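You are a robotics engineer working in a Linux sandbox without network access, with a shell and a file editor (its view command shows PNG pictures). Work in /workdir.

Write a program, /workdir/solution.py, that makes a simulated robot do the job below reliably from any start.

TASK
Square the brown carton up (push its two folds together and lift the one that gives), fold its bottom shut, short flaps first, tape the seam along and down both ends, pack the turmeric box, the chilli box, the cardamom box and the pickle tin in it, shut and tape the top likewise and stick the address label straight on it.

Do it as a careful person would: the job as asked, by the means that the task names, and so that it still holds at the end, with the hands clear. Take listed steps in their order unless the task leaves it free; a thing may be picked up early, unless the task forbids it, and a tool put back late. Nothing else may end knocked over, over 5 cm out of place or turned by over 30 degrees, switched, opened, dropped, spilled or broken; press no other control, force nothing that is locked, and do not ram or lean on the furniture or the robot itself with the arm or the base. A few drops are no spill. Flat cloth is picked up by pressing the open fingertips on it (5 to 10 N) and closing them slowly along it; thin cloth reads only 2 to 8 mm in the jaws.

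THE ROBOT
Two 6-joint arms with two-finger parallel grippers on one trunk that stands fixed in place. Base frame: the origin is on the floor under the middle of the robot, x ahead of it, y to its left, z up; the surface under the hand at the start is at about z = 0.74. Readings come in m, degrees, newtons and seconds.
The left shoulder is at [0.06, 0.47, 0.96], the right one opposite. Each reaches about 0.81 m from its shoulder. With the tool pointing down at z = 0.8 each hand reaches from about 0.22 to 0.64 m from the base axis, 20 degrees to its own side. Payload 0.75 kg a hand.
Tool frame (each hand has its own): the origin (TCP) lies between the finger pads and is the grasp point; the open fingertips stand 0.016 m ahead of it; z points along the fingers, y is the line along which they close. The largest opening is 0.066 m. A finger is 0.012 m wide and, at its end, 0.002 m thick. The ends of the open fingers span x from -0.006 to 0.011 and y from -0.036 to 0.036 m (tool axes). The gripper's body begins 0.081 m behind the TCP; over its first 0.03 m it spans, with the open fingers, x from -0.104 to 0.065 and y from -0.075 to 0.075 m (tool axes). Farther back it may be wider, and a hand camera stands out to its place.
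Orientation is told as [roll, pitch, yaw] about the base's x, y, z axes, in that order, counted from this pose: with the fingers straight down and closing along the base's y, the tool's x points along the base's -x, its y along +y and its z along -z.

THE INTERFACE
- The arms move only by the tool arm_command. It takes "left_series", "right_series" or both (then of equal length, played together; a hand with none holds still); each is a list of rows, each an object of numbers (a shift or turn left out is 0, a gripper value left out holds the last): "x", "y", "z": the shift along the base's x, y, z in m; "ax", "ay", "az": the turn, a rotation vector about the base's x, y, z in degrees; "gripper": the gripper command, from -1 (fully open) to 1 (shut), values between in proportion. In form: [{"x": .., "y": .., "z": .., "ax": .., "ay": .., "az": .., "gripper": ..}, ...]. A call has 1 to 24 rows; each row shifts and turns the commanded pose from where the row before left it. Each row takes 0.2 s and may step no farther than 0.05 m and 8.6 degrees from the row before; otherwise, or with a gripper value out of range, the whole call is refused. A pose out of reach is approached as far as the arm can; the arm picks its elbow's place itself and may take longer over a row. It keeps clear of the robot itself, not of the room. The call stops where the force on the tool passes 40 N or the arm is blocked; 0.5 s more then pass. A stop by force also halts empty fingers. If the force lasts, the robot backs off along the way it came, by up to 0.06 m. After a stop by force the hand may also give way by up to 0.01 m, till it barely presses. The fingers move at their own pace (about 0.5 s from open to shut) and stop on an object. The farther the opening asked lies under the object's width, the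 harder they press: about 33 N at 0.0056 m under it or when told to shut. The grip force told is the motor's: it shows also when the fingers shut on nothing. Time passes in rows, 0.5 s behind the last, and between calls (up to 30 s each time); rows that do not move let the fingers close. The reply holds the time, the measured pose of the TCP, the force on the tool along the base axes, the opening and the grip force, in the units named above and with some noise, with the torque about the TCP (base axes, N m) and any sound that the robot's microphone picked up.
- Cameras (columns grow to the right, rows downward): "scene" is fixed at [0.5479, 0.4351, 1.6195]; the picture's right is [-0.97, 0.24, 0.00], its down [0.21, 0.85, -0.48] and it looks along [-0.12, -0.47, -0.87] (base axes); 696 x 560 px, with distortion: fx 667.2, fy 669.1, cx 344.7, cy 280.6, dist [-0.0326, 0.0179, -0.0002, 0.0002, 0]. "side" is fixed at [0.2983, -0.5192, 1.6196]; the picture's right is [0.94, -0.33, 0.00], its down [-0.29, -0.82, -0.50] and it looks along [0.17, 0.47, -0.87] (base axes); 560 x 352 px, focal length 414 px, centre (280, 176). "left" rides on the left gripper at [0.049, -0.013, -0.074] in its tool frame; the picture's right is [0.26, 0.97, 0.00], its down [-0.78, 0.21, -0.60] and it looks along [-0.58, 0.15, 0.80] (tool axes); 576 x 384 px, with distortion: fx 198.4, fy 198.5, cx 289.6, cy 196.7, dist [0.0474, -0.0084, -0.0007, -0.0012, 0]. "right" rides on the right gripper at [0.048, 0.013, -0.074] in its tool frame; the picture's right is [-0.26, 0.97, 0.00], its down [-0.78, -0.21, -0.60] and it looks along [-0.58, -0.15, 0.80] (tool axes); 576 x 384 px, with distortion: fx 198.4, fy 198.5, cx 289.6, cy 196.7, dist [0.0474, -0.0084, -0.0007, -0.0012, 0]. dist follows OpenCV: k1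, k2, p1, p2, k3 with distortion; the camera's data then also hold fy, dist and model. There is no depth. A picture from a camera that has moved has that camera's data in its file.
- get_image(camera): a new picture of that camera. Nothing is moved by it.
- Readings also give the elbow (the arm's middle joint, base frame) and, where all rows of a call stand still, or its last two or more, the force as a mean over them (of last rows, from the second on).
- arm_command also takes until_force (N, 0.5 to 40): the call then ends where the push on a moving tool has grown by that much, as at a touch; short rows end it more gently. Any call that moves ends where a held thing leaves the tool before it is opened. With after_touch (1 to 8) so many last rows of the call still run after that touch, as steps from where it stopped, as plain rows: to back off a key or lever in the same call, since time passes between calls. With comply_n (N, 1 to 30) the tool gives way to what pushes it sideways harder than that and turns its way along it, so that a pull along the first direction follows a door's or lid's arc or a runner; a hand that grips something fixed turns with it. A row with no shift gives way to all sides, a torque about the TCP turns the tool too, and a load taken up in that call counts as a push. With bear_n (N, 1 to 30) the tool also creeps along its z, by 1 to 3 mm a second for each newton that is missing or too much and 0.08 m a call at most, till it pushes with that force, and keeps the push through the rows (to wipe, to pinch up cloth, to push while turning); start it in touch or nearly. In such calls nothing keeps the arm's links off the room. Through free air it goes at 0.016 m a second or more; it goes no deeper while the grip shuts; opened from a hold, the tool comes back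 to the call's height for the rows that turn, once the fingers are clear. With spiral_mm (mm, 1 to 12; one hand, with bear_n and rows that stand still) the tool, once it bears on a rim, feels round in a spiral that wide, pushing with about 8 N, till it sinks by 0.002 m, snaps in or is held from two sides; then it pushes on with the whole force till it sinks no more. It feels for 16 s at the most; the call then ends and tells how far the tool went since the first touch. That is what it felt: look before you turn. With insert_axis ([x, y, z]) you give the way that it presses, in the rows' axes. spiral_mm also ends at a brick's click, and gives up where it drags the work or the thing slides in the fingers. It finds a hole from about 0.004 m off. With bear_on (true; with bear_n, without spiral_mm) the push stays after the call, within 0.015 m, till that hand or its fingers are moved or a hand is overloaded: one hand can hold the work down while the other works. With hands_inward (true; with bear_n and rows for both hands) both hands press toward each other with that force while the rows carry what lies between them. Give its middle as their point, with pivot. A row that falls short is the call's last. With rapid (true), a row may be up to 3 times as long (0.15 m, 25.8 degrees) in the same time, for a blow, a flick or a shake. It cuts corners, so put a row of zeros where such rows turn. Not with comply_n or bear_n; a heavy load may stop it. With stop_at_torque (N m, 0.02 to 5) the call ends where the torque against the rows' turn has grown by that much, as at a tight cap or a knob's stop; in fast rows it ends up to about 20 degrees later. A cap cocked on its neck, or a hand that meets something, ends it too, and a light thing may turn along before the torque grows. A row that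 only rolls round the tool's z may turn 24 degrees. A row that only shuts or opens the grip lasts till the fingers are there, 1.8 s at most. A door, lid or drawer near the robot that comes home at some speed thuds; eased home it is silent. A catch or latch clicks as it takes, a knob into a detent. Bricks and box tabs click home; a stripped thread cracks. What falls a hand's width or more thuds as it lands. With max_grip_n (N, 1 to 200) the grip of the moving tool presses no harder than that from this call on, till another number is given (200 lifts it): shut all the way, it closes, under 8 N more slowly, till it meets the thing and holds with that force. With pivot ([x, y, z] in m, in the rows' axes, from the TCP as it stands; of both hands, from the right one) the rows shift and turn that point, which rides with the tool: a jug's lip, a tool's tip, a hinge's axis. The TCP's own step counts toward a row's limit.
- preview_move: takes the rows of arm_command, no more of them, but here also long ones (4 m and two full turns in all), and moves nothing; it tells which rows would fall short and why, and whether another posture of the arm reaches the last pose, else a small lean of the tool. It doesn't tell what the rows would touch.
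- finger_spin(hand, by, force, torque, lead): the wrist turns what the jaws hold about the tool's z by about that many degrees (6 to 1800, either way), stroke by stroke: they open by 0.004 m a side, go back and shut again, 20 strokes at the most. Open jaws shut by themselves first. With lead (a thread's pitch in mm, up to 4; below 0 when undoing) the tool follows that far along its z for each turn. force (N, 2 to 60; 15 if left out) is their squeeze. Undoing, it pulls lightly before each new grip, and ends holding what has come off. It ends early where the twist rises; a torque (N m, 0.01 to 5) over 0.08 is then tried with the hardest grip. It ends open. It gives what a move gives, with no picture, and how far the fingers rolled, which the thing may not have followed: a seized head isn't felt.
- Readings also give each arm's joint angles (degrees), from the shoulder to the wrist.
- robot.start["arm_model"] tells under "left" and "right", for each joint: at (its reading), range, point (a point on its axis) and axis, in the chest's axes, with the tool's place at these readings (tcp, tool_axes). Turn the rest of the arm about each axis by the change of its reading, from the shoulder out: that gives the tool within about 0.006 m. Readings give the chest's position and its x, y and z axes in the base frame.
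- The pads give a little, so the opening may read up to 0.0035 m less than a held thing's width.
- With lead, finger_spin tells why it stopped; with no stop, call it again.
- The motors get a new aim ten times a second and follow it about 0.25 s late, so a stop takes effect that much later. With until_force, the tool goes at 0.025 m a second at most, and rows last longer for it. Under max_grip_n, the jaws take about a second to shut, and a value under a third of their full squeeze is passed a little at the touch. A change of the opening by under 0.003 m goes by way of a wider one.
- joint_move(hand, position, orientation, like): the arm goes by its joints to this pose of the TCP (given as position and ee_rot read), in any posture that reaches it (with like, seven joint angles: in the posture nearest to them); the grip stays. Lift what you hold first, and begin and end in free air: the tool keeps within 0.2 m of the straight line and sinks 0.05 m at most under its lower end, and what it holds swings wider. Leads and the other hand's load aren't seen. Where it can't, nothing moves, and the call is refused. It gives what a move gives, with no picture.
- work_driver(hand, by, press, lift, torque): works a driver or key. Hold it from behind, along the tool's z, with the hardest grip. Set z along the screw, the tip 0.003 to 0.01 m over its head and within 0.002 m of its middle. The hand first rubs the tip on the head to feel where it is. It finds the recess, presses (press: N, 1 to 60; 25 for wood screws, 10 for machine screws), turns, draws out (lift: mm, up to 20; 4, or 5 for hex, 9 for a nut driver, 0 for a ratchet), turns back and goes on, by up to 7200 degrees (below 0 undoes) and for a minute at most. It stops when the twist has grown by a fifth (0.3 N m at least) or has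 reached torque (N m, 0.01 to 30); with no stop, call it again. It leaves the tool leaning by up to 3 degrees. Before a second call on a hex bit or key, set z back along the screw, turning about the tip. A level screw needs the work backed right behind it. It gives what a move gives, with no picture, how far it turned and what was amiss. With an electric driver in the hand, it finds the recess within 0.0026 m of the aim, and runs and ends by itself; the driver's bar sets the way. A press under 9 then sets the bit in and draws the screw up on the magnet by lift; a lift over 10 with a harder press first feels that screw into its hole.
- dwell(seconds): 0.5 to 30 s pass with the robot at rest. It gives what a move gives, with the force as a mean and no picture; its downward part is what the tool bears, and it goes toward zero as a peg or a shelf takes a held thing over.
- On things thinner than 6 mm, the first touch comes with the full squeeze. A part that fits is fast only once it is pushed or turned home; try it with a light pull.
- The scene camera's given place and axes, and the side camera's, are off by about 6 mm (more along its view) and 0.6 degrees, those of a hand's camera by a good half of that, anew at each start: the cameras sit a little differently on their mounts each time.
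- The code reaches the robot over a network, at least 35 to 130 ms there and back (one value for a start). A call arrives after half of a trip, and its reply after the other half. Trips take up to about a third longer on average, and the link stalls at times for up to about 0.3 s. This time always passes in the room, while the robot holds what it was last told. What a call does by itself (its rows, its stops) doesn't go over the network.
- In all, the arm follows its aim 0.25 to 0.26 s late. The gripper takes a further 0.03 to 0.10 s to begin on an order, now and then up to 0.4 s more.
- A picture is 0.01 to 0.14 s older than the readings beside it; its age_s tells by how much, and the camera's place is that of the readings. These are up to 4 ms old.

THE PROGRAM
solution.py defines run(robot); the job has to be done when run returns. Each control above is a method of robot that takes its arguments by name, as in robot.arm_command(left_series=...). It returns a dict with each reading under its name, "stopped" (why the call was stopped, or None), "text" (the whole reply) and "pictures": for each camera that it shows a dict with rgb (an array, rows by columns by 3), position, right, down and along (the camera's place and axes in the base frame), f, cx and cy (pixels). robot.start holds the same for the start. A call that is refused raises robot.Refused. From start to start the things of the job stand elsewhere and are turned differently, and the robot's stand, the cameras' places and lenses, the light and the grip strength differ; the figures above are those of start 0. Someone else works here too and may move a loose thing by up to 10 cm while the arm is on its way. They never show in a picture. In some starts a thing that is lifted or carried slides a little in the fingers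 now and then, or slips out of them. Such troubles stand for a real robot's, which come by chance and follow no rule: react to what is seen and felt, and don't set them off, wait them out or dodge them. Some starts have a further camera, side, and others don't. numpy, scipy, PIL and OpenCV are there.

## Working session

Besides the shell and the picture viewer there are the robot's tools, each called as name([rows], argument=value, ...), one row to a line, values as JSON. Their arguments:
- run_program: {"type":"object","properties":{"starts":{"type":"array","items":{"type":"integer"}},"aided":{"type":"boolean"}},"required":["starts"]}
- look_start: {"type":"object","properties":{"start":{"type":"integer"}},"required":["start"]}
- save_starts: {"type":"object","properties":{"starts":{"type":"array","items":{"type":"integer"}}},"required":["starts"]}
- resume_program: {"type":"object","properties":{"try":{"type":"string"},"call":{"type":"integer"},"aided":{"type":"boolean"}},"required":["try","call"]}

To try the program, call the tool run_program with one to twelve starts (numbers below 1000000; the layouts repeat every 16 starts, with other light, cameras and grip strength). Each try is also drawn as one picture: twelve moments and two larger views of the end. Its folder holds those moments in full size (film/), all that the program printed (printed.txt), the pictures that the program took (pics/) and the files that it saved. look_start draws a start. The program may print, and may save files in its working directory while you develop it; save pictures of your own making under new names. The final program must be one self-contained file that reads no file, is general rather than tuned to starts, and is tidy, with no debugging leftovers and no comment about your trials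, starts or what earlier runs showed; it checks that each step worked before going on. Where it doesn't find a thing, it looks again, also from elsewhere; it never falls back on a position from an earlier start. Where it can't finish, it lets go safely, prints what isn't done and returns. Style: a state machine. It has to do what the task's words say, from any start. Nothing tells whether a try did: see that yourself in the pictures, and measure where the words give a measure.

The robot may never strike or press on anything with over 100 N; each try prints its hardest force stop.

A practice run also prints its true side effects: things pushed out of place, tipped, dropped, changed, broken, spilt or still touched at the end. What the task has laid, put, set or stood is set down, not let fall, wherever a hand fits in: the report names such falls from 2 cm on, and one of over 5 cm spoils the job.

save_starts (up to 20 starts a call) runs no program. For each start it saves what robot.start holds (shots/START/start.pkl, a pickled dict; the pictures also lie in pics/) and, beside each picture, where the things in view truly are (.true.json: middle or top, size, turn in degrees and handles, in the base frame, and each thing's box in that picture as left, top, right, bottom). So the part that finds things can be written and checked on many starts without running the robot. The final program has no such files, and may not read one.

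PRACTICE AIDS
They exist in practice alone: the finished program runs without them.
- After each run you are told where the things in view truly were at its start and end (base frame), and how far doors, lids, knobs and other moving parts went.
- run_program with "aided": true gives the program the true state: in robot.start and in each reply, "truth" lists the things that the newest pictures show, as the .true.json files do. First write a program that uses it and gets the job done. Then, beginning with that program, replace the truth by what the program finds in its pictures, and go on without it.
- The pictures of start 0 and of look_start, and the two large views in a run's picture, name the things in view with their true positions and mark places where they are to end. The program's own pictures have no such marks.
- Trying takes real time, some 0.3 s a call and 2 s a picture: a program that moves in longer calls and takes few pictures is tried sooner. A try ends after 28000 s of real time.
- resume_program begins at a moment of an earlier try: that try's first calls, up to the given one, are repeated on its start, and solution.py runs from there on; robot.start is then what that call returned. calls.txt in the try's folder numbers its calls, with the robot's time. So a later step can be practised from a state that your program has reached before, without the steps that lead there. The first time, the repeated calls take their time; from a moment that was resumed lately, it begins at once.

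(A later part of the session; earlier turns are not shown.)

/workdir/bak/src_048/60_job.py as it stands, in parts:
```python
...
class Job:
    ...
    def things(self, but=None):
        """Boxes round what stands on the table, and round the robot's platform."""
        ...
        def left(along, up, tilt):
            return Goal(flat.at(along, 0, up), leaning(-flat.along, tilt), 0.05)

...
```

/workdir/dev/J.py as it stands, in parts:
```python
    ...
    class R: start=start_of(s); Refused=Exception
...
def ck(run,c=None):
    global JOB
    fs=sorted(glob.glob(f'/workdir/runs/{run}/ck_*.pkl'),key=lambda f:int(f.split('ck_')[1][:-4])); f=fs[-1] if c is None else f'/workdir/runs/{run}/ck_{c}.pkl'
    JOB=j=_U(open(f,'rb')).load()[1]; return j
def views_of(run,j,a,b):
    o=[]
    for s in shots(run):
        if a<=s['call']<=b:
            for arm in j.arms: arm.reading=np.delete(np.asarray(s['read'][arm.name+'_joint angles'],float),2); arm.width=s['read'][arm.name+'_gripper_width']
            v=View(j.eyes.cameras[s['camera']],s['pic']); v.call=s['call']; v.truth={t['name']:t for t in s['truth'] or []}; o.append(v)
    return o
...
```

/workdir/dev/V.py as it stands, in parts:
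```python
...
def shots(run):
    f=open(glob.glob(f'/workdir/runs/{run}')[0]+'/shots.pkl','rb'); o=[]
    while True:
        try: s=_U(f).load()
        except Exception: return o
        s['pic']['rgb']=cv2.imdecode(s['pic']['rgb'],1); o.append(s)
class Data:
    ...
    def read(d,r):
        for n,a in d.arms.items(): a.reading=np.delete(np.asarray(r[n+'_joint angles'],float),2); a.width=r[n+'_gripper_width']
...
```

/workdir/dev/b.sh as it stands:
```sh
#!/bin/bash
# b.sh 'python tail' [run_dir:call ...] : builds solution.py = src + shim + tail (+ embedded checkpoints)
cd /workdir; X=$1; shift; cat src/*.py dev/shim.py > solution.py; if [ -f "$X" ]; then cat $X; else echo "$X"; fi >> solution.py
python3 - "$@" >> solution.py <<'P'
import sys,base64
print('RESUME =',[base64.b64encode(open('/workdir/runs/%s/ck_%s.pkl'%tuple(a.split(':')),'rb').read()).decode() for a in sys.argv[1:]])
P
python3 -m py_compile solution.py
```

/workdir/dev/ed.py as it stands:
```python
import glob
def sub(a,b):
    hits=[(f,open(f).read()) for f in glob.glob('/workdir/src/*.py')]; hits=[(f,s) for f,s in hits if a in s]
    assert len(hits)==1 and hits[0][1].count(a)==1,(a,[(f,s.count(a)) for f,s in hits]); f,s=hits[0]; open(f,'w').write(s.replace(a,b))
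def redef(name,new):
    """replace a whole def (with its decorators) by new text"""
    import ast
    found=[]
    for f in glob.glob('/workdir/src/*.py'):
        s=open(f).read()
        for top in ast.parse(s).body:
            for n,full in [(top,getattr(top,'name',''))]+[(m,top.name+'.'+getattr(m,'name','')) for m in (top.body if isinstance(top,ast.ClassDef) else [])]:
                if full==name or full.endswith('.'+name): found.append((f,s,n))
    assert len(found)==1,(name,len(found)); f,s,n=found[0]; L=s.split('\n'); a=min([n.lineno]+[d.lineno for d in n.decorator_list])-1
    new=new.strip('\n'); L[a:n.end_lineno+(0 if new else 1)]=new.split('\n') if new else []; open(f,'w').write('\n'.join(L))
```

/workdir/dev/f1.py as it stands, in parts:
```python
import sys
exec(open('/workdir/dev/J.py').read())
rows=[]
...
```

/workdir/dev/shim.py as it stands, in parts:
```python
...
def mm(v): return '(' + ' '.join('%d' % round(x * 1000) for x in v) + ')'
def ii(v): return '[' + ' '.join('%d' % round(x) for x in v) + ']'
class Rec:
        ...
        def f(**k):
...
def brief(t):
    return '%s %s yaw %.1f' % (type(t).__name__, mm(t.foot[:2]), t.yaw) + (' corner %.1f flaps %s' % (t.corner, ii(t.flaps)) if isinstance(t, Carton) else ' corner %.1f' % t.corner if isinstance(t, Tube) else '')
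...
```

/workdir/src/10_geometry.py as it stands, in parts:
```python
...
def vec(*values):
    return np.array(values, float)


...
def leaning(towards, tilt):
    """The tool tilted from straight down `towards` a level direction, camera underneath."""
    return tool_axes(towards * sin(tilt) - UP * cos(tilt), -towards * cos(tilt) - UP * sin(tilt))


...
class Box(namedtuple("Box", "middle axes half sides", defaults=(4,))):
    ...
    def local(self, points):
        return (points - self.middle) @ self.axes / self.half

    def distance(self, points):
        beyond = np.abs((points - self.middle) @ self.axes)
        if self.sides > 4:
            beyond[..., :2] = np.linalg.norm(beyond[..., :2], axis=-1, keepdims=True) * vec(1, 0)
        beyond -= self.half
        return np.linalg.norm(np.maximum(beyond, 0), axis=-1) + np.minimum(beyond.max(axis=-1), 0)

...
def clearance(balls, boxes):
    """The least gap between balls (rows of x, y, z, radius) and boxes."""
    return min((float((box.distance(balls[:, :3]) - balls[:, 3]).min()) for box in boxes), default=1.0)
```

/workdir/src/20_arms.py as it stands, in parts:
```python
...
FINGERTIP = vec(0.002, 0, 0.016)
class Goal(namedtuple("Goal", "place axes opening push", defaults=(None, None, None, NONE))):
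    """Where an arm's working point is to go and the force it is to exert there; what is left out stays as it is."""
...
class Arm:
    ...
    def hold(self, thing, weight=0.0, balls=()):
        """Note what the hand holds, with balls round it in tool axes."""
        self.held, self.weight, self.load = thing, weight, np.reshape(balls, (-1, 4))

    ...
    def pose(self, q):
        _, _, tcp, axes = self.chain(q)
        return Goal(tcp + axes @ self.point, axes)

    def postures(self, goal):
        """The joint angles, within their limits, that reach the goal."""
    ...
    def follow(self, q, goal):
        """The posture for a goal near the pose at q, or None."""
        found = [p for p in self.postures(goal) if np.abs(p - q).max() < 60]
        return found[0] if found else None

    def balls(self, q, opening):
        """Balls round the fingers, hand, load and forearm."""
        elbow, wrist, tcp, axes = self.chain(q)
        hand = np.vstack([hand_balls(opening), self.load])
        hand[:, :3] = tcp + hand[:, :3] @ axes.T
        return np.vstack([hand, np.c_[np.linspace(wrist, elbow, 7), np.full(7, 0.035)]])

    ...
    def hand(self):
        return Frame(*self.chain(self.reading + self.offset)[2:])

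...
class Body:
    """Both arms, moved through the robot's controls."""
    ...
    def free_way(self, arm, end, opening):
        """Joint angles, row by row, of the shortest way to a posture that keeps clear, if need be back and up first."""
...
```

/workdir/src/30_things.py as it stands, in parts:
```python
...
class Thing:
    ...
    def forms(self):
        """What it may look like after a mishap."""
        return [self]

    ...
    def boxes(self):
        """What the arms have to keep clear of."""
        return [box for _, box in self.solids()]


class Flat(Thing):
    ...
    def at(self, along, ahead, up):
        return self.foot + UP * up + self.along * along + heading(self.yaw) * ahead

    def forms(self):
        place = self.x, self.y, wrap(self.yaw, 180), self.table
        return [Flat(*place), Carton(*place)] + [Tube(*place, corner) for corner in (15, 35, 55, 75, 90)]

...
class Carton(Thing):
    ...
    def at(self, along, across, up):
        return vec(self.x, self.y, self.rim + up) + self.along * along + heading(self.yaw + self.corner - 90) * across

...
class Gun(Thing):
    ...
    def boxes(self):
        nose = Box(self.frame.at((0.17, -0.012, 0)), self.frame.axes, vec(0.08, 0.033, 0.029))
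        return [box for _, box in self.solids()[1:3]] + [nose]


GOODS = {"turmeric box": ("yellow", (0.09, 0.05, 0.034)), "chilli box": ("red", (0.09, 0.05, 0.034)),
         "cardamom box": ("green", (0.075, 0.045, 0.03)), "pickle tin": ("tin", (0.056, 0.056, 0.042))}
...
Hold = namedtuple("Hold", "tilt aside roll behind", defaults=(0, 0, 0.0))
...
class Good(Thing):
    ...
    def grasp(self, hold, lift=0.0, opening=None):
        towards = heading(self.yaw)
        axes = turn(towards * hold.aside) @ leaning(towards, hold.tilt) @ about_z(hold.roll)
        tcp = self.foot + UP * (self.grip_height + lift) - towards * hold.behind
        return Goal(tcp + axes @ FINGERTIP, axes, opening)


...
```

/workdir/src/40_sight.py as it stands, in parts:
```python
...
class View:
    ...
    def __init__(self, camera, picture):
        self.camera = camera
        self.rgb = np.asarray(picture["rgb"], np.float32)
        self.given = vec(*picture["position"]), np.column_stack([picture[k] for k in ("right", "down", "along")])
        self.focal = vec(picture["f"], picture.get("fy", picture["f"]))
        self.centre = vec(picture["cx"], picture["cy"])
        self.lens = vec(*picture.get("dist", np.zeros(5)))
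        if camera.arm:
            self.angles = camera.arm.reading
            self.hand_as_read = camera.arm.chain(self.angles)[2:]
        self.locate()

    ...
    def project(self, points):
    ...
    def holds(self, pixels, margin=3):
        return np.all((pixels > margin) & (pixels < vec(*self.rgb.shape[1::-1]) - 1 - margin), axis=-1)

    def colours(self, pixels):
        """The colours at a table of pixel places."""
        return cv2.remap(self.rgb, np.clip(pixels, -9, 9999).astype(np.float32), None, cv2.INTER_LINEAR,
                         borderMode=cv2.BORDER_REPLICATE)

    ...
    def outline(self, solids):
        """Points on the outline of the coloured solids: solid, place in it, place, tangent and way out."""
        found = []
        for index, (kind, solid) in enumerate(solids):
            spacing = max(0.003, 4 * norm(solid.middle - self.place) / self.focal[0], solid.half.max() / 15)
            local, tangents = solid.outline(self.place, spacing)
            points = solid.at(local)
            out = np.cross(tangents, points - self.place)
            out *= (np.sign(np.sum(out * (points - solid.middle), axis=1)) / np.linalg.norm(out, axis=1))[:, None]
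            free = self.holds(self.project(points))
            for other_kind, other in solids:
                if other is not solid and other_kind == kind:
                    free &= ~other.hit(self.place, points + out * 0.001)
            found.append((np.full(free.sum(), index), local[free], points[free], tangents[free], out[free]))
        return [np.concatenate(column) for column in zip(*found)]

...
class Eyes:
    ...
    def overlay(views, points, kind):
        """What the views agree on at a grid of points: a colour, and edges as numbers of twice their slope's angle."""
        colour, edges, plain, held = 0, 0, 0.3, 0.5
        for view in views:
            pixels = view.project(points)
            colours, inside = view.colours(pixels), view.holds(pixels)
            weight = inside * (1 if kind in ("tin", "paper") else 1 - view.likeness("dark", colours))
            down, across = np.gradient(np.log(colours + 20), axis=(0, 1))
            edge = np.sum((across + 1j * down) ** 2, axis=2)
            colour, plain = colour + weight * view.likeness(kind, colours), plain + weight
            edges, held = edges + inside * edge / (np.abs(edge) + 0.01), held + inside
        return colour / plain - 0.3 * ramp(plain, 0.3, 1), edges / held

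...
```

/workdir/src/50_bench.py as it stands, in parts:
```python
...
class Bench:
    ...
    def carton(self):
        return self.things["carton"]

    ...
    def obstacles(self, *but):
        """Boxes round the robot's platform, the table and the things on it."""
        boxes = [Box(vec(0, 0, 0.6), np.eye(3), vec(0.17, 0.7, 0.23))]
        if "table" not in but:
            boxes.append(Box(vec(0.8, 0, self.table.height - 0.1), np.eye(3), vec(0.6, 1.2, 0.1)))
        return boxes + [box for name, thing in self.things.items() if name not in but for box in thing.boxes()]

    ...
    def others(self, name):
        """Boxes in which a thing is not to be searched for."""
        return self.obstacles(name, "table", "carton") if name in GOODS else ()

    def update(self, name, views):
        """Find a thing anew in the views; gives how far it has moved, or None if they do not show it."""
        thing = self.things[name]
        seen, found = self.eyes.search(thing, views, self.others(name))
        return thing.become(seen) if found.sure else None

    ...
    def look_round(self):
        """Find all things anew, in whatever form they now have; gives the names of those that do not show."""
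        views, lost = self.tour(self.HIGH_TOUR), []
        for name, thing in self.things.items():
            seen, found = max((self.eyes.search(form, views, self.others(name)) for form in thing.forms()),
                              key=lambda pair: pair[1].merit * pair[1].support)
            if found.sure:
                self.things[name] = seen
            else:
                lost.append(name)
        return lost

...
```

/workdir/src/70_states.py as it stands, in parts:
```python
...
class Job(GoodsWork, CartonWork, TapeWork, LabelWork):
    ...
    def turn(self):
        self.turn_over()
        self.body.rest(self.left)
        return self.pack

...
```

```bash
cd /workdir; python3 - <<'P'
exec(open('/workdir/dev/ed.py').read())
redef('Box.hit','''
    def hit(self, eye, points, limit=np.inf):
        """Whether the rays from the eye through the points meet the box, within `limit` times their distance."""
        start = self.local(eye)
        way = self.local(points) - start + 1e-12
        near, far = np.sort([(-1 - start) / way, (1 - start) / way], axis=0)
        return np.maximum(near.max(axis=-1), 0) < np.minimum(far.min(axis=-1), limit)
''')
sub('''        self.camera = camera
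        self.rgb''','''        self.camera = camera
        self.screens = ()  # boxes that may hide what is looked for
        self.rgb''')
sub('''    def colours(self, pixels):''','''    def shows(self, points):
        return np.all([self.holds(self.project(points))] + [~box.hit(self.place, points, 1) for box in self.screens], axis=0)

    def colours(self, pixels):''')
sub("free = self.holds(self.project(points))","free = self.shows(points)")
sub('''            pixels = view.project(points)
            colours, inside = view.colours(pixels), view.holds(pixels)
''','''            colours, inside = view.colours(view.project(points)), view.shows(points)
''')
redef('Bench.others','''
    def search(self, thing, views):
        """Search the views for a thing; a good may lie behind the carton, but not in any other thing."""
        good = isinstance(thing, Good)
        for view in views:
            view.screens = self.carton.boxes() if good else ()
        return self.eyes.search(thing, views, self.obstacles(thing.name, "table", "carton") if good else ())
''')
sub("self.eyes.search(thing, views, self.others(name))","self.search(thing, views)")
sub('''max((self.eyes.search(form, views, self.others(name)) for form in thing.forms()),
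                              key''','''max((self.search(form, views) for form in thing.forms()),
                              key''')
P
dev/b.sh ""; cat > /tmp/a.py <<'P'
exec(open('/workdir/dev/J.py').read())
j=ck('057_start4',404); V=views_of('057_start4',j,409,411); t=time.time(); s,f=j.search(j.things['chilli box'],V); print(brief(s),f.support,f.count,f.doubt,f.sure,time.time()-t)
j=ck('057_start1',380); R=j.right; g=j.things.pop('chilli box'); g=replace(g,x=.408,y=.027,yaw=31.5); hold=Hold(28,behind=.015); c=j.carton
q=[q for q in R.postures(g.grasp(hold)) if q[4]>0][0]; R.reading=q-R.offset; hand=R.hand; R.hold(g,1.2,np.c_[(g.balls()[:, :3] - hand.place) @ hand.axes, np.full(3, 0.022)]); R.width=.049
R.aim=R.follow(q,g.grasp(hold,.065)); j.left.aim=Body.REST
axes = turn(-c.along * 24) @ leaning(c.along, 28); G=Goal(c.at(.042,.029,.033-c.DEPTH+.2)+axes@FINGERTIP,axes); e=[q for q in R.postures(G) if q[4]>0][0]
print(brief(c))
for q in j.body.free_way(R,e,.049): print(mm(R.pose(q).place),ii(q),mm([clearance(R.balls(q,.049),c.boxes())]))
P
python3 /tmp/a.py; awk '/== turn/{n++} n==1' runs/057_start1/log.txt | grep "see.*carton" | head -4 | cut -c1-150; python3 - <<'P'
exec(open('/workdir/dev/J.py').read())
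for s in shots('057_start1'):
    if 355<s['call']<400 and s['camera']=='scene': print(s['call'],[(t['centre'],t['yaw']) for t in s['truth'] if t['name']=='brown carton inside'])
P
```

```text
Good (478 -6) yaw 27.1 0.7532467532467533 58 [0.0008 0.0004 0.864 ] True 0.43102407455444336
Carton (433 -220) yaw 0.2 corner 90.3 flaps [0 0 1 0]
(403 24 846) [60 39 74 -19 44 40] (34)
(404 25 878) [60 37 71 -18 48 38] (55)
(403 25 911) [60 35 69 -17 53 36] (68)
(400 22 944) [60 33 66 -15 57 34] (86)
(411 3 951) [57 30 69 -12 56 23] (77)
(422 -16 959) [54 27 72 -9 55 12] (62)
(431 -36 967) [51 25 75 -6 54 2] (51)
(439 -55 975) [48 22 77 -2 53 -9] (45)
(446 -75 984) [45 19 80 1 52 -20] (46)
(452 -94 992) [43 17 83 4 51 -31] (53)
(457 -114 1000) [40 14 86 8 50 -41] (61)
(461 -134 1008) [37 11 89 11 49 -52] (70)
(465 -153 1016) [34 8 92 14 48 -63] (80)
(468 -172 1024) [31 6 95 18 47 -74] (92)
(468 -171 994) [31 7 98 20 42 -76] (64)
(468 -172 964) [31 9 102 22 37 -79] (40)
  see 349 carton moved 2.3 Carton (431 -189) yaw 32.7 corner 90.5 flaps [90 90 85 86] sup 0.74 n 323 doubt (3 4) cpu 0.8  | true (355 -241 876) y-57.0
  see 360 carton moved 7.9 Carton (433 -220) yaw 0.2 corner 90.3 flaps [0 0 1 0] sup 0.72 n 279 doubt (4 4) cpu 0.8  | true (517 -223 792) y-90.0 t90 
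  see 398 carton moved 134.8 Carton (472 -317) yaw 14.7 corner 90.8 flaps [1 -1 0 1] sup 0.96 n 364 doubt (4 6) cpu 0.8  | true (551 -300 792) y-76.0 
  see 405 carton moved 1.2 Carton (472 -317) yaw 15.0 corner 91.3 flaps [0 -1 0 1] sup 0.71 n 269 doubt (4 5) cpu 0.8  | true (551 -300 792) y-76.0 t9
359 []Traceback (most recent call last):
  File "<stdin>", line 3, in <module>
KeyError: 'centre'
```

```bash
cd /workdir; python3 - <<'P'
exec(open('/workdir/dev/J.py').read())
for s in shots('057_start1'):
    if 355<s['call']<400: print(s['call'],[(t['centre'],t['yaw']) for t in s['truth'] if t['name']=='brown carton'],end=' ')
P
awk '/== turn/{n++} n==1' runs/057_start1/log.txt | awk '$2>=355 && $2<=372' | cut -c1-190; sed -n 360,368p runs/057_start1/calls.txt | tr '\n' ';';  sed -n 380,385p runs/057_start1/calls.txt | tr '\n' ';'; echo; grep -h "  see.*moved [0-9][0-9][0-9]*\." runs/05[47]_start*/log.txt | awk '{for(i=1;i<9;i++) if($i=="moved" && $(i+1)>30) print $3,$(i+1),$(i+2)}' | tr '\n' ';'
```

```text
357 [([0.517, -0.223, 0.792], -90.0)] 358 [([0.517, -0.223, 0.792], -90.0)] 359 [([0.517, -0.223, 0.792], -90.0)] 360 [([0.517, -0.223, 0.792], -90.0)] 367 [([0.517, -0.223, 0.792], -90.0)] 368 [([0.517, -0.223, 0.792], -90.0)] 369 [([0.517, -0.223, 0.792], -90.0)] 385 [([0.551, -0.3, 0.792], -76.0)] 386 [([0.551, -0.3, 0.792], -76.0)] 387 [([0.551, -0.3, 0.792], -76.0)] 395 [([0.551, -0.3, 0.792], -76.0)] 396 [([0.551, -0.3, 0.792], -76.0)] 397 [([0.551, -0.3, 0.792], -76.0)] 398 [([0.551, -0.3, 0.792], -76.0)]    m 355 carry_carton:1487 | l (439 -74 806) e(-1 2 -6) F[11 -12 -4] w59.8 q5=-43 T-0.07 | r (439 -363 815) e(-1 1 3) F[-7 2 2] w59.8 q5=64 T0.11
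   m 356 carry_carton:1488 | l (440 -54 829) e(0 1 -4) F[10 -11 -4] w59.8 q5=-44 T-0.04 | r (441 -384 840) e(1 1 6) F[-1 0 -4] w59.8 q5=68 T-0.07
  see 360 carton moved 7.9 Carton (433 -220) yaw 0.2 corner 90.3 flaps [0 0 1 0] sup 0.72 n 279 doubt (4 4) cpu 0.8  | true (517 -223 792) y-90.0 t90 bbf=90 fbf=90 lbf=89 lw=89 rbf=89
   a 366 lift_good:1248 l (464 124 816) e(1 0 0) [49 41 74 -22 62 88] 4.3s
  see 369 chilli box moved 1.7 Good (469 128) yaw 30.1 sup 0.76 n 120 doubt (4 4) cpu 0.0  | true (470 123 757) y30.0 t0
   m 370 lift_good:1252 | l (469 129 782) e(-2 -1 -1) F[0 -2 3] w65.8 q5=57 T-0.01
   m 372 lift_good:1254 | l (473 130 749) e(1 1 1) F[-1 0 3] w65.8 q5=53 T0.03
360 556.0 s get_image;361 559.1 s arm_command;362 560.8 s joint_move;363 565.3 s arm_command;364 569.7 s arm_command;365 573.3 s arm_command;366 574.0 s arm_command;367 574.1 s get_image;368 574.1 s get_image;380 587.3 s arm_command;381 591.5 s arm_command;382 596.1 s arm_command;383 596.8 s arm_command;384 597.6 s arm_command;385 597.6 s get_image;
chilli 74.3 Good;chilli 105.3 Good;carton 64.3 Carton;cardamom 64.8 Good;carton 134.8 Carton;carton 35.2 Carton;carton 48.1 Tube;carton 37.7 Carton;carton 55.1 Tube;carton 32.7 Carton;carton 160.5 Carton;
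```

```bash
cd /workdir; cat > /tmp/a.py <<'P'
exec(open('/workdir/dev/J.py').read())
j=ck('057_start1',380); R=j.right; L=j.left; c=j.carton
print([mm([clearance(L.balls(q,.066),c.boxes())]) for q in j.body.free_way(L,Body.REST,.066)]); L.aim=Body.REST
print([(mm(R.pose(q).place),mm([clearance(R.balls(q,.066),c.boxes())])) for q in j.body.free_way(R,vec(59,39,80,-20,40,48)+R.offset,.066)][-9:])
P
python3 /tmp/a.py; grep -B4 "  see.*\(chilli box moved 74\|chilli box moved 105\|cardamom box moved 64\|carton moved 64\)" runs/05[47]_start*/log.txt | grep -v " m " | cut -c6-150; for s in 1 4; do grep -h "== pack" runs/054_start$s/log.txt | head -1; done
```

```text
['(67)', '(101)', '(134)', '(169)', '(206)', '(244)', '(278)', '(312)', '(345)', '(378)', '(408)', '(437)', '(464)', '(488)', '(509)', '(528)', '(544)', '(558)']
[('(461 -161 1015)', '(93)'), ('(457 -130 995)', '(69)'), ('(450 -99 974)', '(55)'), ('(439 -69 952)', '(27)'), ('(426 -40 929)', '(20)'), ('(409 -12 905)', '(30)'), ('(390 15 879)', '(41)'), ('(391 15 849)', '(28)'), ('(390 15 819)', '(20)')]
054_start1/log.txt-  see 355 carton moved 3.5 Carton (437 -220) yaw -0.0 corner 90.7 flaps [0 0 0 2] sup 0.69 n 281 doubt (4 3) cpu 0.8  | true (
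054_start1/log.txt-== pack call 358 t 551.5 cpu 31
054_start1/log.txt-   a 361 lift_good:1239 l (463 122 816) e(0 -2 0) [49 41 74 -22 62 87] 4.4s
054_start1/log.txt:  see 364 chilli box moved 74.3 Good (432 66) yaw 32.8 sup 0.53 n 43 doubt (7 9) cpu 0.2  | true (433 61 757) y32.0 t0

054_start4/log.txt-    pickle tin Good (509 293) yaw 0.0
054_start4/log.txt-== make_room call 38 t 66.7 cpu 8
054_start4/log.txt-  squaring_site 38 ('Flat (467 -224) yaw -3.6', ['turmeric box', 'chilli box', 'cardamom box']) cpu 0.2
054_start4/log.txt-   a 41 lift_good:1239 l (435 159 817) e(-1 1 0) [38 36 82 3 64 63] 12.7s
054_start4/log.txt:  see 44 chilli box moved 105.3 Good (532 137) yaw 14.0 sup 0.67 n 93 doubt (6 4) cpu 0.2  | true (531 135 757) y14.0 t0

054_start7/log.txt-   a 326 put_inside:1333 r (467 -171 964) e(-1 0 0) [29 8 102 27 39 -84] 5.9s
054_start7/log.txt:  see 330 carton moved 64.3 Carton (449 -246) yaw 15.6 corner 90.3 flaps [-1 -1 0 1] sup 0.74 n 260 doubt (5 6) cpu 0.8  | tru

054_start8/log.txt-== pack call 435 t 647.5 cpu 50
054_start8/log.txt-   a 439 lift_good:1239 r (396 18 818) e(1 1 -2) [55 49 56 3 63 0] 6.1s
054_start8/log.txt:  see 442 cardamom box moved 64.8 Good (336 4) yaw 415.9 sup 0.88 n 77 doubt (5 6) cpu 0.2  | true (335 7 755) y57.0 t0
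== pack call 358 t 551.5 cpu 31
```

```bash
cd /workdir; ls; ls src dev runs | head -150; wc -l src/*
```

```text
__pycache__
bak
dev
pics
runs
shots
solution.py
src
start0
v
dev:
J.py
S.py
V.py
b.sh
c1.py
c2.py
c3.py
c4.py
c5.py
cal.pkl
cam.py
d1.py
dl.sh
dry.py
dry.sh
dry2.py
e1.py
e10.py
e11.py
e12.py
e13.py
e14.py
e15.py
e16.py
e2.py
e3.py
e4.py
e5.py
e6.py
e7.py
e8.py
e9.py
ed.py
f1.py
f2.py
f3.py
f4.py
f5.py
f6.py
face.py
k1.py
k2.py
k3.py
k4.py
k5.py
k6.py
k7.py
l1.py
l2.py
last.sh
layouts.pkl
lg.sh
lib0.py
lib1.py
mk.sh
mock.py
mont.py
pnp.pkl
pv.sh
shim.py
t.py
t2.py
tail.py
tl.py
top16.py
v1.py
x1.py
x2.py
x20.py
x21.py
x22.py
x3.py
x4.py
x5.py
x6.py

runs:
002_start0
003_start0
004_start0
004_start11
004_start3
005_start0
006_start0
007_start0
008_start0
009_start0
010_start0
011_start0
012_start0
013_start0
014_start0
015_start0
016_start0
017_start0
018_start0
019_start0
020_start0
021_start0
022_start0
023_start0
024_start0
025_start0
026_start0
027_start0
028_start0
029_start0
030_start0
031_start0
032_start0
033_start0
034_start0
035_start0
036_start0
037_start0
038_start0
039_start0
040_start0
041_start0
042_start0
043_start0
044_start0
045_start0
046_start0
047_start0
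048_start0
050_start0
050_start1
050_start10
050_start11
050_start2
050_start3
050_start4
050_start5
050_start6
050_start7
050_start8
050_start9
051_start0
051_start1
051_start10
051_start12
051_start13
051_start14
051_start15
051_start5
052_start0
052_start10
052_start12
  143 src/10_geometry.py
  390 src/20_arms.py
  267 src/30_things.py
  306 src/40_sight.py
  128 src/50_bench.py
  607 src/60_job.py
  188 src/70_states.py
 2029 total
```

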